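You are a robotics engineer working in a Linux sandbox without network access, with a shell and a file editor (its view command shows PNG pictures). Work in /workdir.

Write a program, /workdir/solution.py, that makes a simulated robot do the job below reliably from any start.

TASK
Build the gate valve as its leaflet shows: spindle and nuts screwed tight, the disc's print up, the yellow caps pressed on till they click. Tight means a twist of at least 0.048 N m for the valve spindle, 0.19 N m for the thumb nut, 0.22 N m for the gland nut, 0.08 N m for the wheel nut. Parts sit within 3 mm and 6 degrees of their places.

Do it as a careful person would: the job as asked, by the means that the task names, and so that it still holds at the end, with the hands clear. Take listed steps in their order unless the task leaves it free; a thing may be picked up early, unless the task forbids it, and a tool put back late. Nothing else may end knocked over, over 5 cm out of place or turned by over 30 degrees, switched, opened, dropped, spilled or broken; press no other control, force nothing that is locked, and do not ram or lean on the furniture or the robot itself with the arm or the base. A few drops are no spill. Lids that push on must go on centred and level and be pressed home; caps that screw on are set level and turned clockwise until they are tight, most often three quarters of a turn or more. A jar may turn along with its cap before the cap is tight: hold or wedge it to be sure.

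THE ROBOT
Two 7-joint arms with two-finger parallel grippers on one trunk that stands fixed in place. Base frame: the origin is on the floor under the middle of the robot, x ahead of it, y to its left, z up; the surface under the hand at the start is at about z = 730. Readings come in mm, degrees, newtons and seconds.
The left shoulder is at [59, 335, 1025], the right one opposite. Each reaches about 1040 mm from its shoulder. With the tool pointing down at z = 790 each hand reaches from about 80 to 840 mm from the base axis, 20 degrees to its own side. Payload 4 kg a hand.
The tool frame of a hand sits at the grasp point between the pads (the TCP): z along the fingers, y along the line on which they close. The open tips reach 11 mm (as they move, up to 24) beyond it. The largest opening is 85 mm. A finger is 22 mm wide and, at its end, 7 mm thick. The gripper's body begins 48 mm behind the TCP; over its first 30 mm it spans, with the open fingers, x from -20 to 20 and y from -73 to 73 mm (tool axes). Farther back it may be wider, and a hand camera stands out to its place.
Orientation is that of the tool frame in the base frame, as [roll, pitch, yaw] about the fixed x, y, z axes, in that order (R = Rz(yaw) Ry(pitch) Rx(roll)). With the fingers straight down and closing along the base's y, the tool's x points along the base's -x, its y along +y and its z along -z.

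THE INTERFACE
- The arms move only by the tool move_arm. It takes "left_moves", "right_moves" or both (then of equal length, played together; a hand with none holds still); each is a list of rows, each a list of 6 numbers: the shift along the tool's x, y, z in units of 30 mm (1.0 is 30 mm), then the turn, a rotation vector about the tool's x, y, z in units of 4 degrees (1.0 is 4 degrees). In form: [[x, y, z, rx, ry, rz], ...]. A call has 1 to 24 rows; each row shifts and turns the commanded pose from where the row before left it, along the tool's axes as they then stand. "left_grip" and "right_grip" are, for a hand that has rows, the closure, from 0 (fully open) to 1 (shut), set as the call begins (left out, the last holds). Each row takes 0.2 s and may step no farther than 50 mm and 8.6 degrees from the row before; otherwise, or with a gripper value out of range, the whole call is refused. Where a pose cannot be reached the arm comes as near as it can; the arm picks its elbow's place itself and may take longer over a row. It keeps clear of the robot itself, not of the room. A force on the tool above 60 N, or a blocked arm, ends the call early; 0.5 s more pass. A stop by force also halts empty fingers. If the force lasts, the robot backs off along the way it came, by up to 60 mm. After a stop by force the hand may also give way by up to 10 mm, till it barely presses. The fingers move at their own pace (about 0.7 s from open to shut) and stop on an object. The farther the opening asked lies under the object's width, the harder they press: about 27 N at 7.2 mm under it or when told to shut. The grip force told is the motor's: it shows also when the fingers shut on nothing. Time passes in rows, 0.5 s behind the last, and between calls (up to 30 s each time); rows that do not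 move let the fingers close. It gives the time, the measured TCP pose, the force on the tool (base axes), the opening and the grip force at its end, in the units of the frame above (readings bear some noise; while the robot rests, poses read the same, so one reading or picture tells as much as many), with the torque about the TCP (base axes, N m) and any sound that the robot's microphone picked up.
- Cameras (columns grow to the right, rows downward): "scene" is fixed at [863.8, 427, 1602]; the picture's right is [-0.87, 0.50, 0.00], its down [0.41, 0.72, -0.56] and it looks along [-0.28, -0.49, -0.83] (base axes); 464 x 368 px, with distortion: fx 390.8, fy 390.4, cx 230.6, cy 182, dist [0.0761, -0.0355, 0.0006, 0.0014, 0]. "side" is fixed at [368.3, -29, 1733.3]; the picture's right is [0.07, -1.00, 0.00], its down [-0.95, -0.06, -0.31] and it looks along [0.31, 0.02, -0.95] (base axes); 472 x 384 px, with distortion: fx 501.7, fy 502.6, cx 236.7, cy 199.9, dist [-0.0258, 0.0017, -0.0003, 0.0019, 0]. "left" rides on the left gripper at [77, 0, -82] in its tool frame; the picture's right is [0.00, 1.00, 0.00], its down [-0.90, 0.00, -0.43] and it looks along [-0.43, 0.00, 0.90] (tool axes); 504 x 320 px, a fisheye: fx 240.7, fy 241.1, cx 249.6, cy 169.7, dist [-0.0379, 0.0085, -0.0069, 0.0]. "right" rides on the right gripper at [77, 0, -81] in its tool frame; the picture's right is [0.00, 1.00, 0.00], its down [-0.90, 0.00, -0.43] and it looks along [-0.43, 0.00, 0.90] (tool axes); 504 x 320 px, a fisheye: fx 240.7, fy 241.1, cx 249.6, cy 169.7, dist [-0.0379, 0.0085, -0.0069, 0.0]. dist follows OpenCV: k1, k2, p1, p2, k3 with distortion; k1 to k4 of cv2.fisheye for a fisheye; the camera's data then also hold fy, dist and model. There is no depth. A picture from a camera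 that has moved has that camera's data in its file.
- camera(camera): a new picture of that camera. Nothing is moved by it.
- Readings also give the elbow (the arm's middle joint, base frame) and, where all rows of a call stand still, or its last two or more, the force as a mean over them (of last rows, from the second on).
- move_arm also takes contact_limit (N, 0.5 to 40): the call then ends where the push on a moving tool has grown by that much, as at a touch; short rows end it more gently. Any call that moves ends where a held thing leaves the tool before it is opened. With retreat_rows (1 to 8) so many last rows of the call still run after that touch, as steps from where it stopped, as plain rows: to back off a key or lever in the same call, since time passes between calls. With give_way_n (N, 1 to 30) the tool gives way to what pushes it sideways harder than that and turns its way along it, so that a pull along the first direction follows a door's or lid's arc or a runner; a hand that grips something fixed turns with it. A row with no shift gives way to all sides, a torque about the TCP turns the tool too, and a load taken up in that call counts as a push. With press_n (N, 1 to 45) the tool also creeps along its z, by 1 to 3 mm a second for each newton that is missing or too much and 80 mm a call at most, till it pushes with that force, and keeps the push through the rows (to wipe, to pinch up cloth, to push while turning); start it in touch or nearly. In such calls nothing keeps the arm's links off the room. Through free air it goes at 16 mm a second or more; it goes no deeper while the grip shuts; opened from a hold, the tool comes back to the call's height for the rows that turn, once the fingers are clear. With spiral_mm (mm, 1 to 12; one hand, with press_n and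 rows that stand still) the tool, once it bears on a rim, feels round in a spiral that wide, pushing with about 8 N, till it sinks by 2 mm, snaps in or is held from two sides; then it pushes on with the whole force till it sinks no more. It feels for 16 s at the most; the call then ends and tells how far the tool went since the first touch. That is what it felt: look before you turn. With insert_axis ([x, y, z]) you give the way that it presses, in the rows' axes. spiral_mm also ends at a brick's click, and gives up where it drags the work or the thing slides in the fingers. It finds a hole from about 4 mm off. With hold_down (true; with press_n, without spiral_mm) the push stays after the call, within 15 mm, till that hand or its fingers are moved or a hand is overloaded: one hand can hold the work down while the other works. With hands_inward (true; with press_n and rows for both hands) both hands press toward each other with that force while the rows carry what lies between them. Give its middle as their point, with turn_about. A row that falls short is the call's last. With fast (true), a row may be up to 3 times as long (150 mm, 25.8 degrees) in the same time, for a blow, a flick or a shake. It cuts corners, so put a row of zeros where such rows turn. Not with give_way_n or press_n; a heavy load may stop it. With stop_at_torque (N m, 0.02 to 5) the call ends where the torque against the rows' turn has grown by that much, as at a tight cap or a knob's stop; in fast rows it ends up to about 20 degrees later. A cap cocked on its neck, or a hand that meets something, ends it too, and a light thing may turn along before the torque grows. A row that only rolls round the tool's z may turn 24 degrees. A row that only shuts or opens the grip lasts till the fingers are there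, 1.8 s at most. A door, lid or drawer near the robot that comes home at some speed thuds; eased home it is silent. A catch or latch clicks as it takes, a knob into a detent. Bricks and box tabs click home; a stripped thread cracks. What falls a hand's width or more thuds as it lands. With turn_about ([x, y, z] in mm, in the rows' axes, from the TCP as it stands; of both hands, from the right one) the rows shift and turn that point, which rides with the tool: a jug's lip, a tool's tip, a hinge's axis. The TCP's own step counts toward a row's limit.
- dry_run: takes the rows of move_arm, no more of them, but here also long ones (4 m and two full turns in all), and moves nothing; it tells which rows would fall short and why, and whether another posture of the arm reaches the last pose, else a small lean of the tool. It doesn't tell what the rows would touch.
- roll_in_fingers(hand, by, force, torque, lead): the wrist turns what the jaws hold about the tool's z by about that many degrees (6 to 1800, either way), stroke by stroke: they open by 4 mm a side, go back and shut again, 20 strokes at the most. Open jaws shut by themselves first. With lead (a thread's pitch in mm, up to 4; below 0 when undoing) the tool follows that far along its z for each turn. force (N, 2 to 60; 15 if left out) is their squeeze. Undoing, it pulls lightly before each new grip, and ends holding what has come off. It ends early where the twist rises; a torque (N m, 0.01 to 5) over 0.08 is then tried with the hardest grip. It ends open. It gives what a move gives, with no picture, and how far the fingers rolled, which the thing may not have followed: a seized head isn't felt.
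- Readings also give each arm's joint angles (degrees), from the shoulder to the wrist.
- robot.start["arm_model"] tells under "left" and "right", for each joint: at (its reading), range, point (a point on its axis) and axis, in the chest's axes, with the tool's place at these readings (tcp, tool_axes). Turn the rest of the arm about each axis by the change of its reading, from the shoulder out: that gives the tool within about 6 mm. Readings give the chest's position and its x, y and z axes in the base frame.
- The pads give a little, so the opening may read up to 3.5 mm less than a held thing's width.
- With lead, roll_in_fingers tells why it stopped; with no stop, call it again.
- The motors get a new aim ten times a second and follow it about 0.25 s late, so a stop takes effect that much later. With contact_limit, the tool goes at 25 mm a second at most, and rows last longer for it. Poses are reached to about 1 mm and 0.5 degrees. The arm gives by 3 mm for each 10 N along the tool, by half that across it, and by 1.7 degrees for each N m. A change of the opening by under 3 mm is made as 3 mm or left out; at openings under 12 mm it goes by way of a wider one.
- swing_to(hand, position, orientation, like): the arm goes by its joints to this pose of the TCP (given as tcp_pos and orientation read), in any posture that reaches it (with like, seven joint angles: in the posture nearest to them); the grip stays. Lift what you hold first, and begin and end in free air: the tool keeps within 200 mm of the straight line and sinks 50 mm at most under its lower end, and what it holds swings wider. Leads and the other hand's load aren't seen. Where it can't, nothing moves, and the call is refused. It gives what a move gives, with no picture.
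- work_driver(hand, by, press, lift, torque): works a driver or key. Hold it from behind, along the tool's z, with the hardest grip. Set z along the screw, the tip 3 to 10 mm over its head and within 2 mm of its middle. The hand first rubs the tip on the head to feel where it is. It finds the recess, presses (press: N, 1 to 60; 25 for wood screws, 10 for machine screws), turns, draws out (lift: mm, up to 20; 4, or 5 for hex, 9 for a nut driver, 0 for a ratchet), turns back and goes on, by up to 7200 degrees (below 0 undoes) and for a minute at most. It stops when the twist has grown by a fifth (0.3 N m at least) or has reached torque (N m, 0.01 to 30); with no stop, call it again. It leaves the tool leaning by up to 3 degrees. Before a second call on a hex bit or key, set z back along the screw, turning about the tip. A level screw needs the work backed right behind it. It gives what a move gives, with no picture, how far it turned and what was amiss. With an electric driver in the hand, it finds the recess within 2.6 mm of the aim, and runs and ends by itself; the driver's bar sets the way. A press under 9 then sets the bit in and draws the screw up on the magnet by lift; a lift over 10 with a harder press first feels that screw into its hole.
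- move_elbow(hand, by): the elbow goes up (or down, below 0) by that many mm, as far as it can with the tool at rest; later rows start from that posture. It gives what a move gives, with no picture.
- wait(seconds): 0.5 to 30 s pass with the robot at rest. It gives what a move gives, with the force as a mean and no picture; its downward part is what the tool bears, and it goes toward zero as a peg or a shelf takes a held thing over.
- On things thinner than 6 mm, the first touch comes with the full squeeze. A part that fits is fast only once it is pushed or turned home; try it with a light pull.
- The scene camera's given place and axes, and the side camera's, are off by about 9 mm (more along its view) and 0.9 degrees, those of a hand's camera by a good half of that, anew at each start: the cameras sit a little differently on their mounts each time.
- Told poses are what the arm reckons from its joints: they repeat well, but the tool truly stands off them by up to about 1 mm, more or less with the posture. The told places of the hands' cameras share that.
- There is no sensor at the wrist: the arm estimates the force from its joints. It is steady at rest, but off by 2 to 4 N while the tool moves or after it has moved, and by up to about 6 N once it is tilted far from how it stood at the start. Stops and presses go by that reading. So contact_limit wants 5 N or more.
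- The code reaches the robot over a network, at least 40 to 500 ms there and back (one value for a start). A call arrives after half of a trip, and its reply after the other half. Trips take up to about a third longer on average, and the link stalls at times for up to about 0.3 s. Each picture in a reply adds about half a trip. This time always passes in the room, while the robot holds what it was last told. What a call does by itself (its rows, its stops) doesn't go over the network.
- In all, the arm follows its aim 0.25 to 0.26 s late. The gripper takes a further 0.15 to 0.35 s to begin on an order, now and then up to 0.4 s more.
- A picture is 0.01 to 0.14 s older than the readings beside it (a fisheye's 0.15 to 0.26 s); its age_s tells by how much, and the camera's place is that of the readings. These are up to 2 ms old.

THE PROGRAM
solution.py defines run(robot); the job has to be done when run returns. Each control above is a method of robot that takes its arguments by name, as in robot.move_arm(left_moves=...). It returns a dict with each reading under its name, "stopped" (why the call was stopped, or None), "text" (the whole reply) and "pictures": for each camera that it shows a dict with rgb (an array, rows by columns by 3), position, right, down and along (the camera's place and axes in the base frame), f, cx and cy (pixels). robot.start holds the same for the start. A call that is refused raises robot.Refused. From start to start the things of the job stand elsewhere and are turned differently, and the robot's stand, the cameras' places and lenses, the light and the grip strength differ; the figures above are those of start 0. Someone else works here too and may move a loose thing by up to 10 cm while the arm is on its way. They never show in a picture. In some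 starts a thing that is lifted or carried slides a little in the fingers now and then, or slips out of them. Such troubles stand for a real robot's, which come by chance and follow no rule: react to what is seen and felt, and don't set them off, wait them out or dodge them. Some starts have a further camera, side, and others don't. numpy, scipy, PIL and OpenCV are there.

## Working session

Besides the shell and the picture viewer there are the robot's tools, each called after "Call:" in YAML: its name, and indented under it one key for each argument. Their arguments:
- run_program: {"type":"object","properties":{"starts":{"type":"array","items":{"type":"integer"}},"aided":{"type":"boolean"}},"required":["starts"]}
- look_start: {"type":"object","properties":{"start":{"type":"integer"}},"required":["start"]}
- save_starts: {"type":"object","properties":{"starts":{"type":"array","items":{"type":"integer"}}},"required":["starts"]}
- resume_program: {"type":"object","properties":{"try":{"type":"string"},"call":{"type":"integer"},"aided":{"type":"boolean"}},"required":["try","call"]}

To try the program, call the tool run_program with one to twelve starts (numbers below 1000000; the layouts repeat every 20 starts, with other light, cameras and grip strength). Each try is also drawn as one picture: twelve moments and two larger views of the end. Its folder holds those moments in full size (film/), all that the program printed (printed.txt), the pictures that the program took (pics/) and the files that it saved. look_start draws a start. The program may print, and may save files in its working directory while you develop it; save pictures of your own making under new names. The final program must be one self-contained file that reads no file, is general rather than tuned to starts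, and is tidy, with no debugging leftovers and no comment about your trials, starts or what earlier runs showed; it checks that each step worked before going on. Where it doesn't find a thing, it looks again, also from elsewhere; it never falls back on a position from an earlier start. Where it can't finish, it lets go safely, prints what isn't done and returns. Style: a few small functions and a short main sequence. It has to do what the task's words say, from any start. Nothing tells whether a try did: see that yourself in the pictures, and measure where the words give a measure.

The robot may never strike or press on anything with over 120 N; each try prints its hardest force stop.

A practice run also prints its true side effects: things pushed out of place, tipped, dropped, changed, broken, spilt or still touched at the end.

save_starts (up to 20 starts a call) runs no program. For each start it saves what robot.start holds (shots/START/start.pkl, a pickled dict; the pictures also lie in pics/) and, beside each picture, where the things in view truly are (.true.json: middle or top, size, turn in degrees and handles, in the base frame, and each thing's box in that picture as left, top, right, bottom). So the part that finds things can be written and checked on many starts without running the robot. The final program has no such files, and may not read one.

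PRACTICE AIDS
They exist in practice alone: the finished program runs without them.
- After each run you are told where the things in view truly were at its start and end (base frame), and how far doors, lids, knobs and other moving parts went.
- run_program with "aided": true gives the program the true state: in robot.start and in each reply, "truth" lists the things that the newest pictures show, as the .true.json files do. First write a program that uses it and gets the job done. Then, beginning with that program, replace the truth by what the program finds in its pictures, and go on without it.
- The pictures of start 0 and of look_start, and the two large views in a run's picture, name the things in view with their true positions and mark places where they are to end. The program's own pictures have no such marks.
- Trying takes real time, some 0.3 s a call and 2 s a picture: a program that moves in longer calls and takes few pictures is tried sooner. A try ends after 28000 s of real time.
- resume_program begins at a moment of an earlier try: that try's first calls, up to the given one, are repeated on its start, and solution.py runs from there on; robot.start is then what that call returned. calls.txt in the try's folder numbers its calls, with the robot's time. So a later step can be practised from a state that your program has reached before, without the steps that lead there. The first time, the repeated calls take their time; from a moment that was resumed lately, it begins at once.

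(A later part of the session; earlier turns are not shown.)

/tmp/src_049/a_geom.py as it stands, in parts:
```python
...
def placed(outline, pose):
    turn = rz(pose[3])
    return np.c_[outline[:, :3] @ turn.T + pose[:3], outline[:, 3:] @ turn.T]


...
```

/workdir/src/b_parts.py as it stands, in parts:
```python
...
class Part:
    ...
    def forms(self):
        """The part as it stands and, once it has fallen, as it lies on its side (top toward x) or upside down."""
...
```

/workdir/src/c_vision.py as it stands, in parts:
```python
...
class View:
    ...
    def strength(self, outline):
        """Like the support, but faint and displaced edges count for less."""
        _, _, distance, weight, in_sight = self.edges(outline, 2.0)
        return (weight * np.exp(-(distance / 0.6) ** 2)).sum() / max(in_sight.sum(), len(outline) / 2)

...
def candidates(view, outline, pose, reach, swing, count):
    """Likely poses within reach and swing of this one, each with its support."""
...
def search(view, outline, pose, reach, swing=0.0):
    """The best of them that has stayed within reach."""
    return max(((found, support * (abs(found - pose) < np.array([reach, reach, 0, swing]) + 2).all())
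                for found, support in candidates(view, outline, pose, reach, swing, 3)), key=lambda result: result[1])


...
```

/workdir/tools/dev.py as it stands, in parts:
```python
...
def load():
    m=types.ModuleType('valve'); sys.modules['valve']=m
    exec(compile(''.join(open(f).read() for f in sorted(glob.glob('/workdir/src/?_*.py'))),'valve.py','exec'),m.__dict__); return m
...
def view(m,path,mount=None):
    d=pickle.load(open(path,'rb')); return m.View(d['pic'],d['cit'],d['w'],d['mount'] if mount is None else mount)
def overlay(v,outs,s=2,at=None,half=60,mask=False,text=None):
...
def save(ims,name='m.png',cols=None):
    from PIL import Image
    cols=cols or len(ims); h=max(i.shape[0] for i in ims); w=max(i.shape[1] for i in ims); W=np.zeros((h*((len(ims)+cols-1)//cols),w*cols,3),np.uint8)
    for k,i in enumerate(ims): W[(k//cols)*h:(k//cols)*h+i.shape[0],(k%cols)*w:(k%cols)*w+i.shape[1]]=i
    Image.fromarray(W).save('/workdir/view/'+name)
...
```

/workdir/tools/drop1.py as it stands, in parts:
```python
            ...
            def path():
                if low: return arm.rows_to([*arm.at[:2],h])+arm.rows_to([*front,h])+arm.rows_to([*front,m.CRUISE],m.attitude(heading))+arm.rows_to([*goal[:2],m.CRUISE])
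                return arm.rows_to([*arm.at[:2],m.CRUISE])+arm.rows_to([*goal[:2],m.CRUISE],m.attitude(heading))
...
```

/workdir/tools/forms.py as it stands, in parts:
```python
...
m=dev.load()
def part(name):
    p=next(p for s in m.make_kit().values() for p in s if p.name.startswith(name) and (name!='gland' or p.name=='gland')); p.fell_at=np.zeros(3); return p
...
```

Call:
run_program:
  starts: [1,3,5,8,10]
  aided: true

```text
start 1: the program ran to its end; ended at 226 s after 118 calls; force stops 0; side effects: none; picture: runs/050_start1/film.png
truly, at the start (base frame, mm): gate wedge middle [742.0, 286.0, 785.0], turned -84.0 degrees; thrust washer middle [755.0, 173.0, 757.0], turned -84.0 degrees; bonnet gasket middle [590.0, 215.0, 758.0], turned -84.0 degrees; valve bonnet middle [592.0, 30.0, 762.0], turned -103.0 degrees; bonnet washer middle [758.0, -195.0, 757.0], turned -91.0 degrees; bonnet washer middle [703.0, -194.0, 757.0], turned -91.0 degrees; packing ring middle [667.0, 277.0, 757.0], turned -84.0 degrees; packing ring middle [673.0, 223.0, 757.0], turned -84.0 degrees; packing ring middle [678.0, 169.0, 757.0], turned -84.0 degrees; packing gland middle [648.0, -194.0, 754.0], turned -91.0 degrees; spare handwheel middle [554.0, -97.0, 734.0], turned -79.0 degrees; wheel disc middle [647.0, -248.0, 757.0], turned -91.0 degrees; valve spindle middle [750.0, 226.0, 807.0], turned -84.0 degrees; thumb nut middle [757.0, -249.0, 755.0], turned -91.0 degrees; stud cap middle [757.0, -303.0, 755.0], turned -91.0 degrees; thumb nut middle [702.0, -248.0, 755.0], turned -91.0 degrees
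truly, at the end (base frame, mm): gate wedge middle [742.0, 286.0, 785.0], turned -84.0 degrees; thrust washer middle [755.0, 173.0, 757.0], turned -84.0 degrees; bonnet gasket middle [590.0, 215.0, 758.0], turned -84.0 degrees; valve bonnet middle [601.0, -470.0, 762.0], turned -60.0 degrees; bonnet washer middle [758.0, -195.0, 757.0], turned -91.0 degrees; bonnet washer middle [703.0, -194.0, 757.0], turned -91.0 degrees; packing ring middle [667.0, 277.0, 757.0], turned -84.0 degrees; packing ring middle [673.0, 223.0, 757.0], turned -84.0 degrees; packing ring middle [678.0, 169.0, 757.0], turned -84.0 degrees; packing gland middle [648.0, -194.0, 754.0], turned -91.0 degrees; spare handwheel middle [554.0, -97.0, 734.0], turned -79.0 degrees; wheel disc middle [647.0, -248.0, 757.0], turned -91.0 degrees; valve spindle middle [750.0, 226.0, 807.0], turned -84.0 degrees; thumb nut middle [757.0, -249.0, 755.0], turned -91.0 degrees; stud cap middle [757.0, -303.0, 755.0], turned -91.0 degrees; thumb nut middle [702.0, -248.0, 755.0], turned -91.0 degrees
cap 1 after tip of form keyed=False grip=9 72 []
84 REFUSED swing_to it found no way there; nothing moved
cap 1 laid 90 []
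the fingers did not get down to the cap 1
the fingers did not get down to the cap 1
end 118 225.9

start 3: the program ran to its end; ended at 217 s after 132 calls; force stops 0; side effects: gv bonnet on the floor; gv packing2 is still touched; picture: runs/050_start3/film.png
truly, at the start (base frame, mm): gate wedge middle [769.0, 284.0, 785.0], turned -90.0 degrees; thrust washer middle [769.0, 171.0, 757.0], turned -90.0 degrees; bonnet gasket middle [610.0, 230.0, 758.0], turned -90.0 degrees; valve bonnet middle [616.0, 26.0, 762.0], turned -88.0 degrees; bonnet washer middle [789.0, -251.0, 757.0], turned -93.0 degrees; bonnet washer middle [734.0, -248.0, 757.0], turned -93.0 degrees; packing ring middle [693.0, 283.0, 757.0], turned -90.0 degrees; packing ring middle [693.0, 229.0, 757.0], turned -90.0 degrees; packing ring middle [692.0, 175.0, 757.0], turned -90.0 degrees; packing gland middle [679.0, -245.0, 754.0], turned -93.0 degrees; spare handwheel middle [563.0, -108.0, 734.0], turned -68.0 degrees; wheel disc middle [676.0, -299.0, 757.0], turned -93.0 degrees; valve spindle middle [770.0, 224.0, 807.0], turned -90.0 degrees; thumb nut middle [786.0, -305.0, 755.0], turned -93.0 degrees; stud cap middle [783.0, -358.0, 755.0], turned -93.0 degrees; thumb nut middle [731.0, -302.0, 755.0], turned -93.0 degrees
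truly, at the end (base frame, mm): gate wedge middle [769.0, 284.0, 785.0], turned -90.0 degrees; thrust washer middle [769.0, 171.0, 757.0], turned -90.0 degrees; bonnet gasket middle [610.0, 230.0, 758.0], turned -90.0 degrees; valve bonnet middle [340.0, -92.0, 21.0], turned -110.0 degrees; bonnet washer middle [789.0, -251.0, 757.0], turned -93.0 degrees; bonnet washer middle [734.0, -248.0, 757.0], turned -93.0 degrees; packing ring middle [693.0, 283.0, 757.0], turned -90.0 degrees; packing ring middle [693.0, 229.0, 757.0], turned -90.0 degrees; packing ring middle [521.0, 19.0, 748.0], turned -98.0 degrees; packing gland middle [679.0, -245.0, 754.0], turned -93.0 degrees; spare handwheel middle [563.0, -108.0, 734.0], turned -68.0 degrees; wheel disc middle [676.0, -299.0, 757.0], turned -93.0 degrees; valve spindle middle [770.0, 224.0, 807.0], turned -90.0 degrees; thumb nut middle [786.0, -305.0, 755.0], turned -93.0 degrees; stud cap middle [783.0, -358.0, 755.0], turned -93.0 degrees; thumb nut middle [731.0, -302.0, 755.0], turned -93.0 degrees
packing ring 1 after tip of form keyed=False grip=3.5 71 [([521.0, 20.0, 739.0], -99.0, 90)]
packing ring 1 laid 88 [([653.0, -19.0, 739.0], -150.0, 90)]
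packing ring 1 after tip of form keyed=True grip=0 121 [([520.0, 19.0, 733.0], -99.0, 0)]
packing ring 1 fetched 132 [([521.0, 19.0, 748.0], -98.0, 1)]
end 132 216.9

start 5: the program crashed; ended at 161 s after 92 calls; force stops 0; side effects: none; picture: runs/050_start5/film.png
truly, at the start (base frame, mm): gate wedge middle [789.0, 281.0, 785.0], turned -120.0 degrees; thrust washer middle [733.0, 183.0, 757.0], turned -120.0 degrees; bonnet gasket middle [624.0, 314.0, 758.0], turned -120.0 degrees; valve bonnet middle [595.0, 26.0, 762.0], turned -90.0 degrees; bonnet washer middle [789.0, -318.0, 757.0], turned -128.0 degrees; bonnet washer middle [746.0, -284.0, 757.0], turned -128.0 degrees; packing ring middle [723.0, 319.0, 757.0], turned -120.0 degrees; packing ring middle [696.0, 272.0, 757.0], turned -120.0 degrees; packing ring middle [668.0, 225.0, 757.0], turned -120.0 degrees; packing gland middle [702.0, -250.0, 754.0], turned -128.0 degrees; spare handwheel middle [592.0, -112.0, 734.0], turned -62.0 degrees; wheel disc middle [669.0, -293.0, 757.0], turned -128.0 degrees; valve spindle middle [760.0, 229.0, 807.0], turned -120.0 degrees; thumb nut middle [756.0, -361.0, 755.0], turned -128.0 degrees; stud cap middle [722.0, -403.0, 755.0], turned -128.0 degrees; thumb nut middle [712.0, -327.0, 755.0], turned -128.0 degrees
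truly, at the end (base frame, mm): gate wedge middle [789.0, 281.0, 785.0], turned -120.0 degrees; thrust washer middle [733.0, 183.0, 757.0], turned -120.0 degrees; bonnet gasket middle [624.0, 314.0, 758.0], turned -120.0 degrees; valve bonnet middle [601.0, -469.0, 762.0], turned -60.0 degrees; bonnet washer middle [789.0, -318.0, 757.0], turned -128.0 degrees; bonnet washer middle [746.0, -284.0, 757.0], turned -128.0 degrees; packing ring middle [723.0, 319.0, 757.0], turned -120.0 degrees; packing ring middle [696.0, 272.0, 757.0], turned -120.0 degrees; packing ring middle [668.0, 225.0, 757.0], turned -120.0 degrees; packing gland middle [702.0, -250.0, 754.0], turned -128.0 degrees; spare handwheel middle [592.0, -112.0, 734.0], turned -62.0 degrees; wheel disc middle [669.0, -293.0, 757.0], turned -128.0 degrees; valve spindle middle [760.0, 229.0, 807.0], turned -120.0 degrees; thumb nut middle [756.0, -361.0, 755.0], turned -128.0 degrees; stud cap middle [722.0, -403.0, 755.0], turned -128.0 degrees; thumb nut middle [571.0, -44.0, 743.0], turned 26.0 degrees
thumb nut 1 after tip of form keyed=False grip=9 71 [([523.0, 11.0, 743.0], -80.0, 90)]
Traceback (most recent call last):
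  File "solution.py", line 3, in run
    def run(robot): exp_tip.main(robot,'b',[('thumb nut 1','flip'),('gland','side'),('cap 1','back'),('packing ring 1','side'),('wheel nut','side')])
                    ~~~~~~~~~~~~^^^^^^^^^^^^^^^^^^^^^^^^^^^^^^^^^^^^^^^^^^^^^^^^^^^^^^^^^^^^^^^^^^^^^^^^^^^^^^^^^^^^^^^^^^^^^^^^^^^^^^^^^^^^^^^^^^^^^
  File "/workdir/tools/exp_tip.py", line 28, in main
    f=m.approach(A,part,(20,)); f.pose=f.pose+[0,0,0,180]; logged(A,part,f)
                                                           ~~~~~~^^^^^^^^^^
  File "/workdir/tools/exp_tip.py", line 24, in logged
    tip(arm,part,form); truth(f'after tip of form keyed={form.keyed} grip={form.grip}')
    ~~~^^^^^^^^^^^^^^^
  File "valve.py", line 683, in tip_over
  File "valve.py", line 480, in travel
  File "valve.py", line 475, in cross
  File "valve.py", line 422, in play
  File "valve.py", line 437, in check
valve.Slipped: the thumb nut 1 slipped out of the fingers

start 8: the program ran to its end; ended at 239 s after 141 calls; force stops 0; side effects: gv wheel nut is still touched; picture: runs/050_start8/film.png
truly, at the start (base frame, mm): gate wedge middle [738.0, 317.0, 785.0], turned -76.0 degrees; thrust washer middle [768.0, 208.0, 757.0], turned -76.0 degrees; bonnet gasket middle [598.0, 225.0, 758.0], turned -76.0 degrees; valve bonnet middle [567.0, 19.0, 762.0], turned -92.0 degrees; bonnet washer middle [761.0, -239.0, 757.0], turned -97.0 degrees; bonnet washer middle [706.0, -233.0, 757.0], turned -97.0 degrees; packing ring middle [665.0, 298.0, 757.0], turned -76.0 degrees; packing ring middle [679.0, 245.0, 757.0], turned -76.0 degrees; packing ring middle [692.0, 193.0, 757.0], turned -76.0 degrees; packing gland middle [652.0, -226.0, 754.0], turned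 -97.0 degrees; spare handwheel middle [566.0, -112.0, 734.0], turned -74.0 degrees; wheel disc middle [645.0, -280.0, 757.0], turned -97.0 degrees; valve spindle middle [754.0, 260.0, 807.0], turned -76.0 degrees; thumb nut middle [755.0, -293.0, 755.0], turned -97.0 degrees; stud cap middle [748.0, -346.0, 755.0], turned -97.0 degrees; thumb nut middle [700.0, -286.0, 755.0], turned -97.0 degrees
truly, at the end (base frame, mm): gate wedge middle [738.0, 317.0, 785.0], turned -76.0 degrees; thrust washer middle [768.0, 208.0, 757.0], turned -76.0 degrees; bonnet gasket middle [598.0, 225.0, 758.0], turned -76.0 degrees; valve bonnet middle [602.0, -471.0, 762.0], turned -59.0 degrees; bonnet washer middle [761.0, -239.0, 757.0], turned -97.0 degrees; bonnet washer middle [706.0, -233.0, 757.0], turned -97.0 degrees; packing ring middle [665.0, 298.0, 757.0], turned -76.0 degrees; packing ring middle [679.0, 245.0, 757.0], turned -76.0 degrees; packing ring middle [692.0, 193.0, 757.0], turned -76.0 degrees; packing gland middle [652.0, -226.0, 754.0], turned -97.0 degrees; spare handwheel middle [566.0, -112.0, 734.0], turned -74.0 degrees; wheel disc middle [645.0, -280.0, 757.0], turned -97.0 degrees; valve spindle middle [754.0, 260.0, 807.0], turned -76.0 degrees; thumb nut middle [755.0, -293.0, 755.0], turned -97.0 degrees; stud cap middle [748.0, -346.0, 755.0], turned -97.0 degrees; thumb nut middle [700.0, -286.0, 755.0], turned -97.0 degrees
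wheel nut after tip of form keyed=False grip=9 80 []
wheel nut laid 97 []
wheel nut after tip of form keyed=True grip=0 130 []
wheel nut fetched 141 []
end 141 238.5

start 10: the program ran to its end; ended at 253 s after 136 calls; force stops 0; side effects: gv gland is still touched; picture: runs/050_start10/film.png
truly, at the start (base frame, mm): gate wedge middle [743.0, 337.0, 785.0], turned -73.0 degrees; thrust washer middle [777.0, 229.0, 757.0], turned -73.0 degrees; bonnet gasket middle [607.0, 238.0, 758.0], turned -73.0 degrees; valve bonnet middle [569.0, 50.0, 762.0], turned -77.0 degrees; bonnet washer middle [721.0, -216.0, 757.0], turned -86.0 degrees; bonnet washer middle [666.0, -220.0, 757.0], turned -86.0 degrees; packing ring middle [671.0, 314.0, 757.0], turned -73.0 degrees; packing ring middle [686.0, 262.0, 757.0], turned -73.0 degrees; packing ring middle [702.0, 210.0, 757.0], turned -73.0 degrees; packing gland middle [611.0, -224.0, 754.0], turned -86.0 degrees; spare handwheel middle [577.0, -82.0, 734.0], turned -62.0 degrees; wheel disc middle [615.0, -278.0, 757.0], turned -86.0 degrees; valve spindle middle [761.0, 279.0, 807.0], turned -73.0 degrees; thumb nut middle [725.0, -270.0, 755.0], turned -86.0 degrees; stud cap middle [729.0, -323.0, 755.0], turned -86.0 degrees; thumb nut middle [670.0, -274.0, 755.0], turned -86.0 degrees
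truly, at the end (base frame, mm): gate wedge middle [743.0, 337.0, 785.0], turned -73.0 degrees; thrust washer middle [777.0, 229.0, 757.0], turned -73.0 degrees; bonnet gasket middle [607.0, 238.0, 758.0], turned -73.0 degrees; valve bonnet middle [601.0, -470.0, 762.0], turned -60.0 degrees; bonnet washer middle [721.0, -216.0, 757.0], turned -86.0 degrees; bonnet washer middle [666.0, -220.0, 757.0], turned -86.0 degrees; packing ring middle [671.0, 314.0, 757.0], turned -73.0 degrees; packing ring middle [686.0, 262.0, 757.0], turned -73.0 degrees; packing ring middle [702.0, 210.0, 757.0], turned -73.0 degrees; packing gland middle [522.0, 19.0, 751.0], turned -96.0 degrees; spare handwheel middle [577.0, -82.0, 734.0], turned -62.0 degrees; wheel disc middle [615.0, -278.0, 757.0], turned -86.0 degrees; valve spindle middle [761.0, 279.0, 807.0], turned -73.0 degrees; thumb nut middle [725.0, -270.0, 755.0], turned -86.0 degrees; stud cap middle [729.0, -323.0, 755.0], turned -86.0 degrees; thumb nut middle [670.0, -274.0, 755.0], turned -86.0 degrees
gland after tip of form keyed=False grip=12 71 [([520.0, 20.0, 740.0], -84.0, 76)]
gland laid 88 [([651.0, 22.0, 740.0], -35.0, 76)]
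gland after tip of form keyed=True grip=0 125 [([522.0, 20.0, 736.0], -96.0, 0)]
gland fetched 136 [([522.0, 19.0, 751.0], -96.0, 0)]
end 136 252.6
```

```bash
cd /workdir; echo cap; sed -n '/^#7[0-9]/,$p' runs/050_start1/trace.txt | cut -c1-150; sed -n '78,118p' runs/050_start1/log.txt | cut -c1-210; echo thumb; tail -14 runs/050_start5/trace.txt | cut -c1-150; sed -n '56,92p' runs/050_start5/log.txt | cut -c1-250
```

```text
cap
#72 t134 place cap 1 [520.  20. 730.   0.]
#77 t142 search approach v77 d[1.45 0.05 0.   0.  ] s0.58
#77 t142 search approach v77 d[ 0.92  0.26  0.   10.78] s0.93
#79 t146 lower take z741.0 (-0.0) xy[0.75 0.49] F[ 0.7 -1.3 -0.7]
#80 t148 lower take z735.9 (-0.1) xy[0.55 0.3 ] F[-0.2 -1.9 -0.2]
#87 t164 lower main z730.3 (+1.3) xy[0.59 0.32] F[ 1.7 -0.4  0.5]
#94 t174 place cap 1 [651.72  21.35 730.   -64.41]
#99 t184 search approach v99 d[-1.08 -0.18  0.    0.  ] s0.55
#99 t184 search approach v99 d[-1.21  0.28  0.    0.02] s1.00
#102 t192 lower take z761.5 (+20.5) xy[1.1 0.5] F[ 0.3 -2.6 -0.6] STOP
#104 t196 lower take z761.2 (+25.2) xy[1.16 0.52] F[-1.8 -2.3  0. ] STOP
#106 t199 place cap 1 [650.51  21.63 730.   -64.4 ]
#111 t211 search approach v111 d[ 0.   -0.41  0.    0.  ] s0.61
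#111 t211 search approach v111 d[ 0.09 -0.08  0.    0.42] s1.00
#114 t219 lower take z760.5 (+19.5) xy[0.76 0.56] F[-1.5 -1.7  0.5] STOP
#116 t222 lower take z761.5 (+25.5) xy[0.67 0.38] F[-0.9 -1.8  1.3] STOP
78 t144.1 move_arm right 2 {} p 513.8 19.1 785.9 o -179.8 -38.3 10.7 F 0.1 -1.8 0.5 T 0.30 -0.16 0.22 w 28.1 g 0.1 q 74 50 36 115 3 -8 -48
79 t146.3 move_arm right 7 {'contact_limit': 12} p 514.2 19.3 760.3 o -179.9 -38.3 10.7 F 0.7 -1.3 -0.7 T 0.20 -0.21 0.04 w 28.1 g 0.2 q 73 53 35 115 1 -11 -48
80 t147.7 move_arm right 3 {'contact_limit': 9} p 514.0 19.1 755.2 o -179.9 -38.3 10.8 F -0.2 -1.9 -0.2 T 0.08 -0.36 0.16 w 28.1 g 0.4 q 73 54 34 115 1 -12 -48
81 t149.2 move_arm right 1 {'right_grip': 1.0} p 514.0 19.2 755.7 o -179.9 -38.0 10.7 F -0.7 -2.3 0.2 T 0.25 -0.20 0.23 w 14.8 g 32.9 q 73 54 34 114 1 -11 -48
82 t150.8 move_arm right 4 {} p 514.7 19.5 769.5 o -179.9 -38.0 10.7 F -1.0 -1.7 -1.1 T 0.14 -0.35 0.29 w 14.8 g 33.0 q 73 52 34 114 2 -10 -48
83 t155.4 move_arm right 20 {} p 604.8 24.8 1009.8 o -179.6 -38.0 -64.3 F 1.7 0.6 -0.5 T -0.14 0.22 -0.13 w 14.8 g 32.9 q 50 70 51 2 -10 117 -96
85 t156.7 move_arm right 5 {} p 604.7 24.0 1009.2 o -179.5 -38.0 -64.8 F 1.8 1.1 -0.7 T -0.25 0.22 -0.16 w 14.8 g 32.9 q 50 70 51 2 -10 118 -96
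86 t159.3 move_arm right 7 {} p 606.6 25.6 769.8 o -179.5 -38.0 -64.8 F 1.6 -0.6 -1.7 T 0.01 0.07 -0.03 w 14.8 g 32.8 q 60 79 47 36 -10 83 -106
87 t164.4 move_arm right 22 {'contact_limit': 9} p 647.4 26.6 756.0 o -179.5 -38.1 -64.8 F 1.7 -0.4 0.5 T -0.20 0.26 0.02 w 14.8 g 32.9 q 51 87 46 14 -10 93 -106
88 t165.8 move_arm right 1 {'right_grip': 0.68} p 647.1 26.7 755.7 o -179.3 -37.8 -64.9 F 2.0 0.9 1.6 T 0.06 0.36 -0.02 w 26.8 g 0.0 q 51 86 46 16 -10 92 -106
89 t167.2 move_arm right 3 {} p 648.0 25.6 856.3 o -179.3 -37.7 -64.9 F 1.1 -0.2 -1.2 T -0.03 0.10 0.06 w 26.8 g 0.1 q 50 80 46 12 -8 101 -102
90 camera scene
91 t169.3 move_arm right 1 {'right_grip': 0.29} p 647.7 25.7 856.2 o -179.3 -37.8 -65.0 F 0.9 -0.1 -0.5 T -0.03 0.02 -0.05 w 59.5 g 0.2 q 50 80 46 11 -8 101 -102
92 t171.5 move_arm right 14 {} p 646.8 25.3 896.6 o -179.0 -37.9 -65.0 F 2.6 -0.4 -1.3 T -0.32 0.34 -0.24 w 60.0 g 0.2 q 47 80 52 2 -13 109 -101
93 t173.6 move_arm right 4 {} p 590.8 -32.2 964.3 o -179.1 -37.7 -65.0 F 1.3 0.3 -1.3 T -0.04 0.06 -0.06 w 60.0 g 0.0 q 64 60 54 50 -6 87 -93
94 camera right
95 t177.7 move_arm right 9 {} p 644.3 21.6 1004.8 o 179.7 -37.9 -4.7 F -0.8 -0.2 -1.4 T -0.01 -0.29 0.14 w 60.0 g 0.0 q 64 40 38 76 3 42 -45
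96 t179.3 swing_to right 0 {} p 644.1 21.5 1003.9 o -179.8 -37.9 -5.0 F -1.0 -2.1 -0.7 T 0.19 -0.33 0.32 w 59.5 g 0.1 q 69 42 50 77 -11 42 -35
97 t181.1 move_arm right 5 {'right_grip': 0.67} p 644.1 21.7 829.4 o -179.8 -37.9 -5.0 F 1.5 -1.3 -1.6 T 0.21 -0.03 0.28 w 27.6 g 0.1 q 67 56 43 87 -16 20 -38
98 t183.8 move_arm right 9 {'contact_limit': 15} p 644.6 21.8 785.8 o -179.8 -37.9 -5.0 F 0.4 -0.8 -0.5 T 0.11 0.01 0.20 w 27.6 g 0.1 q 66 60 41 88 -17 16 -39
99 camera right
100 t188.1 move_arm right 15 {} p 653.7 14.9 786.6 o 179.5 -38.2 116.1 F 0.0 -1.7 -1.9 T 0.16 -0.03 -0.14 w 27.6 g 0.1 q 0 86 -72 36 35 79 87
101 t190.0 move_arm right 7 {'contact_limit': 12} p 654.5 15.6 780.5 o 178.5 -37.6 116.3 F -0.8 -3.1 0.1 T 0.32 -0.19 -0.03 w 27.6 g 0.2 q -0 86 -72 38 35 77 87 stopped in row 6 (right hand): the force on the t
102 t192.1 move_arm right 11 {'contact_limit': 12} p 654.5 15.3 780.9 o 178.7 -37.7 116.4 F 0.3 -2.6 -0.6 T 0.30 -0.08 0.29 w 27.6 g 0.1 q -0 86 -72 38 35 77 88 stopped in row 6 (right hand): the force on the t
103 t193.8 move_arm right 13 {'contact_limit': 9} p 654.8 15.7 781.0 o 178.7 -37.6 116.1 F -1.1 -2.3 -0.5 T 0.20 -0.10 0.10 w 27.6 g 0.1 q -0 86 -71 38 34 77 87 stopped in row 5 (right hand): the force on the t
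104 t195.6 move_arm right 13 {'contact_limit': 9} p 654.5 15.4 780.6 o 178.8 -37.4 116.0 F -1.8 -2.3 0.0 T 0.44 -0.12 -0.02 w 27.6 g 0.0 q -0 86 -71 38 34 77 87 stopped in row 5 (right hand): the force on the t
105 t196.9 move_arm right 1 {'right_grip': 0.53} p 651.5 16.5 780.8 o 179.4 -37.9 116.1 F -6.3 -2.3 0.7 T 0.26 -0.54 -0.02 w 38.9 g 0.0 q 0 86 -71 37 34 78 88
106 t198.9 move_arm right 5 {} p 651.7 17.4 1002.8 o 179.9 -38.0 115.7 F 0.0 -2.1 -0.7 T 0.17 0.03 -0.16 w 39.6 g 0.0 q 11 72 -70 11 28 104 85
107 t203.1 move_arm right 15 {} p 643.4 23.2 1004.8 o -179.6 -38.1 -5.5 F 0.4 -1.0 -0.8 T 0.16 -0.28 0.05 w 39.6 g 0.0 q 50 36 12 76 29 45 -64
108 t206.1 swing_to right 0 {} p 642.5 22.6 1004.5 o 180.0 -38.1 -5.1 F -0.1 -1.8 -0.8 T 0.14 -0.27 0.09 w 39.6 g 0.1 q 70 42 50 77 -11 42 -36
109 t207.9 move_arm right 5 {'right_grip': 0.67} p 642.6 22.2 830.0 o 179.9 -38.2 -5.1 F -0.8 -0.8 -1.7 T -0.04 -0.29 0.16 w 27.6 g 0.0 q 67 56 43 87 -15 20 -39
110 t210.7 move_arm right 9 {'contact_limit': 15} p 643.4 22.0 785.6 o 180.0 -38.1 -5.2 F 0.1 -1.2 -1.6 T 0.05 -0.34 0.21 w 27.6 g 0.1 q 66 60 41 88 -17 16 -40
111 camera right
112 t215.1 move_arm right 15 {} p 653.3 14.7 786.3 o 179.9 -38.0 116.1 F 0.7 -1.5 -1.9 T 0.42 0.04 0.22 w 27.6 g 0.1 q 1 86 -73 35 36 80 88
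113 t216.9 move_arm right 7 {'contact_limit': 12} p 653.7 15.6 780.1 o 179.1 -37.7 116.6 F -0.6 -2.4 0.9 T 0.45 -0.23 0.07 w 27.6 g 0.2 q 0 86 -72 36 36 78 88 stopped in row 5 (right hand): the force on the too
114 t218.9 move_arm right 10 {'contact_limit': 12} p 654.2 15.4 779.9 o 178.6 -37.3 116.8 F -1.5 -1.7 0.5 T 0.40 0.03 -0.02 w 27.6 g 0.1 q 0 86 -72 37 36 77 88 stopped in row 6 (right hand): the force on the to
115 t220.7 move_arm right 13 {'contact_limit': 9} p 654.2 15.5 780.3 o 178.8 -37.7 116.6 F -0.2 -1.4 1.3 T 0.16 -0.24 -0.02 w 27.6 g 0.1 q 0 86 -72 37 35 78 88 stopped in row 5 (right hand): the force on the to
116 t222.3 move_arm right 13 {'contact_limit': 9} p 654.3 15.2 780.9 o 179.2 -37.6 116.4 F -0.9 -1.8 1.3 T 0.11 -0.32 -0.10 w 27.6 g 0.0 q 0 86 -72 36 35 78 88 stopped in row 4 (right hand): the force on the to
117 t223.9 move_arm right 1 {'right_grip': 0.53} p 651.4 15.9 780.7 o 179.4 -37.8 116.7 F -7.6 -2.0 1.9 T 0.32 -0.52 -0.07 w 38.9 g 0.2 q 0 86 -72 36 35 78 88
118 t225.9 move_arm right 5 {} p 651.6 15.4 1002.7 o 179.9 -38.0 116.3 F 0.6 -2.7 -1.4 T 0.31 -0.08 0.05 w 39.6 g 0.1 q 11 72 -70 10 28 105 85
thumb
#50 t90 lower take z757.2 (+0.2) xy[0.77 0.06] F[-0.9 -2.1 -0.4]
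#57 t106 lower tip_over z730.0 (+1.0) xy[0.4  0.33] F[-0.4 -1.8  2.5]
#62 t113 lower tip_over z737.6 (+0.6) xy[-0.44 -0.05] F[ 0.3 -2.4 -0.1]
#67 t121 lower tip_over z745.2 (+2.7) xy[-0.04  0.72] F[-1.5 -0.2  5.9]
#71 t128 place thumb nut 1 [520.  20. 730.   0.]
#76 t135 search approach v76 d[ 5.19 -9.36  0.    0.  ] s0.36
#76 t135 search approach v76 d[-0.2  -0.38  0.    4.61] s0.55
#76 t135 search approach v76 d[ 4.86 -9.51  0.    0.  ] s0.45
#80 t141 place thumb nut 1 [522.17  11.65 730.    10.85]
#85 t149 search approach v85 d[ 4.09 -0.59  0.    0.  ] s0.42
#85 t149 search approach v85 d[ 0.01 -6.23  0.   -0.47] s0.75
#85 t149 search approach v85 d[-0.39 -1.21  0.    0.  ] s0.43
#87 t152 lower take z741.6 (+0.6) xy[ 0.06 -0.01] F[ 0.3 -0.9  1.3]
#88 t154 lower take z736.6 (+0.6) xy[-0.04 -0.21] F[-0.9 -2.4  0. ]
56 t104.2 move_arm right 7 {} p 513.2 18.1 773.1 o -180.0 -38.2 9.9 F -1.0 0.3 0.9 T 0.09 0.04 0.25 w 24.8 g 36.6 q 75 52 37 115 10 -9 -57
57 t106.3 move_arm right 8 {'contact_limit': 9} p 513.9 19.2 758.2 o -180.0 -38.2 9.9 F -0.4 -1.8 2.5 T 0.27 0.17 0.39 w 24.8 g 37.0 q 75 54 37 114 8 -10 -58
58 t107.5 move_arm right 1 {'right_grip': 0.62} p 513.9 18.9 757.0 o -180.0 -38.2 9.9 F -0.7 -1.3 0.1 T 0.25 0.02 0.37 w 32.1 g 0.1 q 75 55 37 114 8 -10 -58
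59 t108.5 move_arm right 2 {} p 516.3 19.3 768.2 o -179.9 -38.2 9.8 F -2.6 -1.2 -2.3 T 0.24 -0.43 0.24 w 32.1 g 0.1 q 74 53 37 114 9 -9 -57
60 t110.0 move_arm right 4 {} p 508.3 17.6 763.0 o 179.7 -67.8 10.2 F -0.6 -3.1 0.0 T 0.47 0.00 0.60 w 32.1 g 0.1 q 101 86 55 123 -24 -32 -67
61 t110.8 move_arm right 1 {} p 508.1 17.7 763.4 o 179.6 -67.9 10.3 F 1.5 -2.6 0.0 T 0.44 0.16 0.54 w 32.1 g 0.1 q 102 86 55 123 -24 -32 -67
62 t112.8 move_arm right 7 {'contact_limit': 9} p 507.1 17.8 750.3 o 179.6 -67.9 10.3 F 0.3 -2.4 -0.1 T 0.28 -0.01 0.64 w 32.1 g 0.0 q 102 88 54 122 -26 -32 -67
63 t114.2 move_arm right 1 {'right_grip': 1.0} p 507.1 17.7 750.3 o -179.4 -68.2 9.3 F 0.4 -2.6 -0.7 T 0.33 -0.07 0.64 w 24.8 g 36.9 q 102 89 54 122 -26 -33 -68
64 t115.2 move_arm right 2 {} p 507.7 17.6 763.9 o -179.4 -68.2 9.4 F -0.1 -3.6 -2.7 T 0.43 -0.24 0.57 w 24.8 g 37.3 q 101 86 55 123 -25 -33 -67
65 t118.8 move_arm right 10 {} p 530.2 22.0 764.0 o -179.9 14.8 9.9 F -1.4 1.7 0.1 T -0.28 -0.27 0.05 w 24.8 g 36.6 q 30 65 -9 53 2 76 -26
66 t119.7 move_arm right 1 {} p 530.2 22.3 764.9 o 179.7 15.0 10.3 F -0.8 0.7 0.1 T -0.19 -0.15 -0.01 w 24.8 g 36.8 q 30 65 -9 52 2 77 -26
67 t121.1 move_arm right 4 {'contact_limit': 9} p 530.9 22.8 759.3 o 179.7 15.2 10.3 F -1.5 -0.2 5.9 T -0.20 -0.16 0.07 w 24.8 g 37.0 q 30 66 -9 51 2 77 -26
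68 t123.5 move_arm right 1 {'right_grip': 0.55} p 531.8 22.1 760.3 o 179.7 15.1 10.3 F -1.3 1.4 0.5 T -0.28 -0.27 0.05 w 37.7 g 0.0 q 30 66 -9 51 2 77 -26
69 t125.2 move_arm right 6 {} p 531.2 22.3 805.5 o 179.7 15.0 10.3 F -1.0 0.0 -2.2 T -0.07 -0.16 -0.17 w 37.7 g 0.0 q 30 62 -9 50 2 82 -26
70 t127.6 move_arm right 7 {} p 516.1 19.5 848.4 o -180.0 -37.8 10.3 F -2.2 -1.5 0.5 T 0.29 -0.30 0.20 w 37.7 g 0.1 q 74 41 36 113 27 2 -68
71 camera scene
72 t129.5 move_arm right 6 {} p 513.5 17.6 1005.3 o 179.6 -38.0 20.4 F -1.5 -0.8 -1.9 T 0.32 -0.30 0.15 w 37.7 g 0.0 q 60 19 19 106 23 23 -42
73 t130.7 swing_to right 0 {} p 513.6 17.8 1004.1 o 179.7 -38.0 20.3 F -0.4 -1.0 0.5 T 0.29 0.00 0.21 w 37.7 g 0.1 q 65 19 25 106 17 22 -37
74 t132.2 move_arm right 5 {'right_grip': 0.55} p 513.2 17.7 835.2 o 180.0 -38.1 20.0 F -1.7 -1.4 0.7 T 0.41 -0.12 0.22 w 37.7 g 0.2 q 67 40 31 117 15 -8 -44
75 t134.8 move_arm right 10 {'contact_limit': 15} p 512.9 17.3 789.6 o 180.0 -38.0 20.0 F 0.0 -0.2 1.2 T 0.15 0.15 0.21 w 37.7 g 0.1 q 67 47 31 118 12 -15 -45
76 camera right
77 t136.2 move_arm right 1 {'right_grip': 0.29} p 512.9 17.3 789.9 o 180.0 -38.0 20.0 F -0.1 -0.1 1.2 T 0.14 0.13 0.20 w 60.8 g 0.1 q 67 47 31 118 12 -15 -45
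78 t138.8 move_arm right 6 {} p 451.1 -5.5 964.3 o -179.8 -24.9 20.0 F 0.5 -2.0 -1.5 T 0.35 -0.04 0.18 w 60.3 g 0.2 q 59 18 17 107 8 33 -30
79 t140.7 move_arm right 3 {} p 450.1 -5.5 905.5 o -179.8 -24.9 20.0 F -2.9 -0.1 1.0 T 0.07 -0.30 0.01 w 60.8 g 0.0 q 59 24 17 113 8 22 -32
80 camera right
81 t144.2 move_arm right 5 {} p 514.5 9.3 1005.5 o 179.6 -37.9 19.9 F -2.0 -1.6 -1.0 T 0.43 -0.18 0.25 w 60.8 g 0.2 q 63 18 23 107 19 22 -38
82 t145.1 swing_to right 0 {} p 515.2 9.9 1003.9 o 179.7 -37.9 20.0 F -0.9 -1.5 1.0 T 0.37 0.07 0.25 w 60.8 g 0.1 q 64 19 25 107 17 22 -37
83 t146.7 move_arm right 5 {'right_grip': 0.55} p 515.7 8.8 834.8 o 180.0 -38.1 20.1 F -0.7 -0.1 -1.5 T 0.24 -0.11 0.14 w 37.7 g 0.1 q 66 40 30 118 15 -9 -43
84 t149.1 move_arm right 9 {'contact_limit': 15} p 515.3 9.2 790.5 o -179.9 -38.1 20.1 F -2.2 -3.2 2.3 T 0.41 0.01 0.28 w 37.7 g 0.1 q 66 46 30 119 12 -16 -43
85 camera right
86 t150.3 move_arm right 2 {} p 514.6 4.2 790.4 o -179.5 -38.0 10.0 F -0.5 -0.8 0.6 T 0.21 0.04 0.23 w 37.7 g 0.0 q 72 48 35 117 4 -9 -48
87 t152.5 move_arm right 8 {'contact_limit': 12} p 515.1 4.0 760.7 o -179.6 -38.0 10.1 F 0.3 -0.9 1.3 T 0.17 0.17 0.32 w 37.7 g 0.0 q 71 52 34 117 3 -13 -48
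88 t153.7 move_arm right 3 {'contact_limit': 9} p 515.0 3.8 755.7 o -179.6 -38.0 10.1 F -0.9 -2.4 0.0 T 0.45 0.00 0.46 w 37.7 g 0.0 q 71 53 34 116 2 -13 -48
89 t155.1 move_arm right 1 {'right_grip': 1.0} p 515.0 3.9 755.8 o 179.9 -37.7 10.4 F -0.3 -2.7 -0.3 T 0.52 0.02 0.50 w 23.9 g 36.8 q 71 53 34 116 2 -12 -48
90 t156.5 move_arm right 4 {} p 514.8 4.2 770.2 o 179.9 -37.7 10.4 F -1.2 0.1 -1.3 T 0.20 -0.18 0.04 w 23.9 g 36.7 q 72 51 34 116 3 -11 -48
91 t158.8 move_arm right 5 {} p 631.2 -76.5 812.9 o 179.9 -38.0 10.5 F 0.1 -1.9 0.9 T 0.37 0.15 0.34 w 23.9 g 36.3 q 45 45 22 108 15 -7 -38
92 t161.2 move_arm right 9 {} p 513.0 18.0 1011.7 o 179.9 -38.2 10.1 F -1.2 -0.5 0.2 T 0.16 -0.12 0.20 w 0.0 g 29.7 q 66 20 22 102 30 31 -60 heard: thud stopped in row 9 (right hand): the held thing left the tool; the commanded pose is now the measur
```

View /workdir/runs/050_start1/film.png

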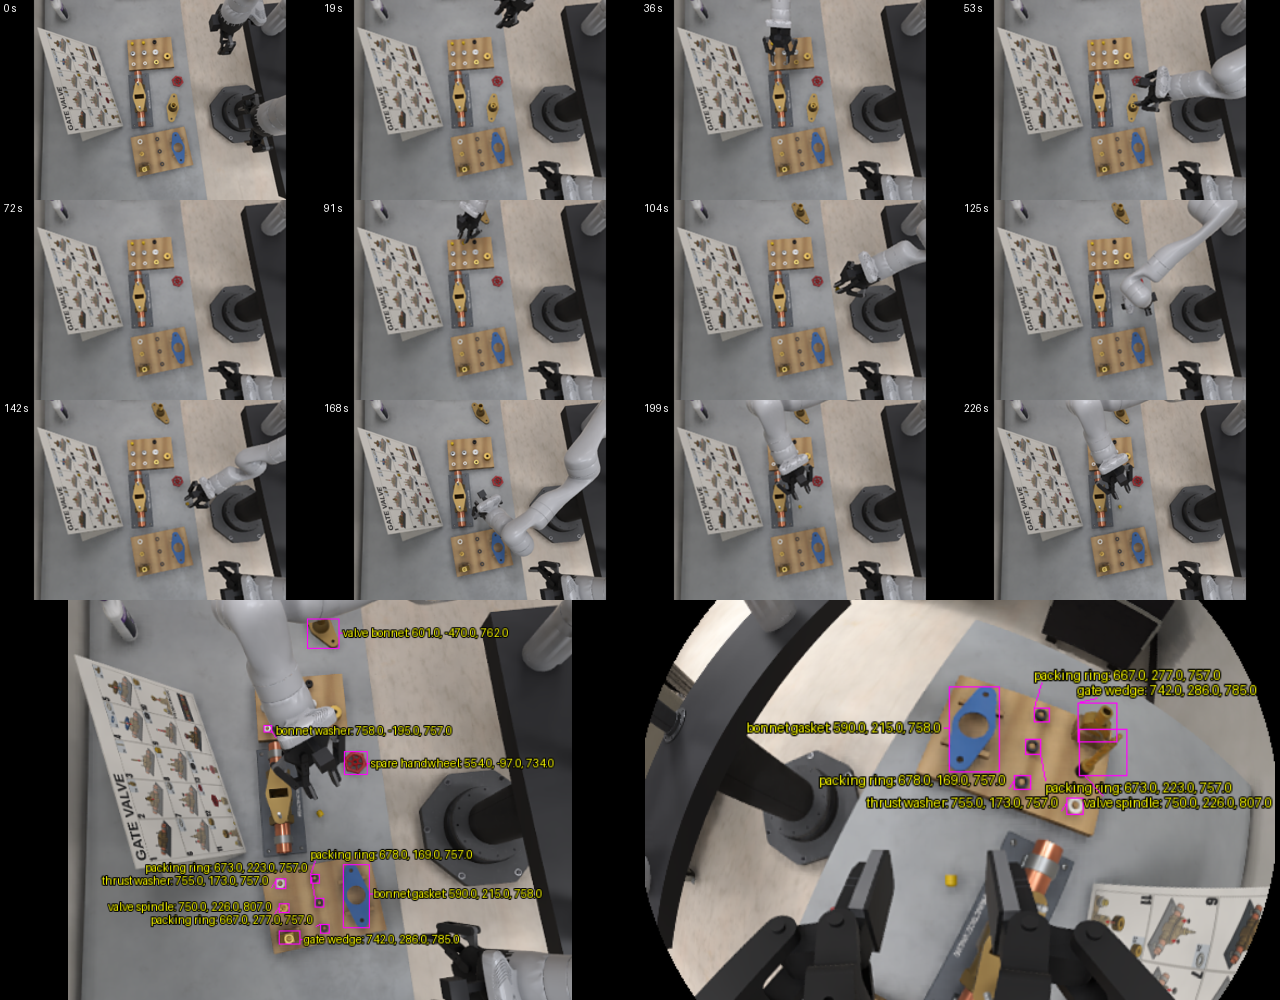

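```bash
cd /workdir; cat > /tmp/t3.py <<'E'
import sys; sys.path.insert(0,'tools')
import re,glob,dev,pickle,numpy as np
from forms import m,part
ims=[]
C=[('runs/050_start5',76,(523,11)),('runs/050_start5',85,(523,11))]
for name,k,n,n2,t in pickle.load(open('runs/049_start1/rec.pkl','rb')):
    if t[0]['tilt']==90: C.append(('runs/049_start1',n,t[0]['centre'][:2]))
for run,n,xy in C:
    v=dev.view(m,f'{run}/v{n:04d}.pkl'); f=part('thumb nut').forms()[1]; pose=np.array([*xy,730,0.])
    R=m.candidates(v,f.outline,pose,10,180,6)
    print(run,n,[(np.round(q-pose,1)[[0,1,3]].tolist(),round(s,2),round(v.strength(m.placed(f.outline,q)),2)) for q,s in R])
    q,s=m.search(v,f.outline,pose,10,180)
    ims+=[dev.overlay(v,[],4,pose+[0,0,12,0],45),dev.overlay(v,[m.placed(f.outline,q)],4,pose+[0,0,12,0],45)]
dev.save(ims,cols=4)
E
python3 /tmp/t3.py
```

```text
runs/050_start5 76 [([-3.3, 4.2, 16.8], np.float64(0.48), np.float64(0.29)), ([-0.9, -4.8, 10.9], np.float64(0.54), np.float64(0.4)), ([3.2, -0.4, -79.7], np.float64(0.45), np.float64(0.31)), ([-3.2, 8.6, 4.6], np.float64(0.52), np.float64(0.36)), ([-0.1, 6.7, -15.5], np.float64(0.35), np.float64(0.22)), ([-1.5, -1.4, 99.7], np.float64(0.38), np.float64(0.23))]
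runs/050_start5 85 [([-0.8, -5.6, 10.5], np.float64(0.75), np.float64(0.36)), ([-2.9, 4.0, 12.5], np.float64(0.6), np.float64(0.42)), ([3.1, -0.3, 97.7], np.float64(0.48), np.float64(0.36)), ([-7.5, -1.4, -171.2], np.float64(0.72), np.float64(0.28)), ([0.5, -10.6, 17.8], np.float64(0.5), np.float64(0.38)), ([-2.4, -0.6, -171.0], np.float64(0.6), np.float64(0.31))]
runs/049_start1 80 [([-0.3, 0.2, -161.3], np.float64(0.85), np.float64(0.58)), ([1.6, -4.8, -157.6], np.float64(0.75), np.float64(0.46)), ([-1.8, 5.0, -162.5], np.float64(0.38), np.float64(0.36)), ([-4.1, -1.1, 18.4], np.float64(0.48), np.float64(0.24)), ([0.9, -8.4, -177.3], np.float64(0.57), np.float64(0.34)), ([-6.6, 3.6, -75.2], np.float64(0.52), np.float64(0.37))]
runs/049_start1 116 [([-1.4, 0.3, -160.3], np.float64(0.75), np.float64(0.5)), ([0.4, -4.8, -159.3], np.float64(0.62), np.float64(0.4)), ([-6.1, -1.6, 111.2], np.float64(0.42), np.float64(0.3)), ([-8.2, 3.4, 110.2], np.float64(0.5), np.float64(0.34)), ([-3.0, 4.5, -160.5], np.float64(0.45), np.float64(0.34)), ([2.2, -9.5, -162.3], np.float64(0.72), np.float64(0.54))]
```

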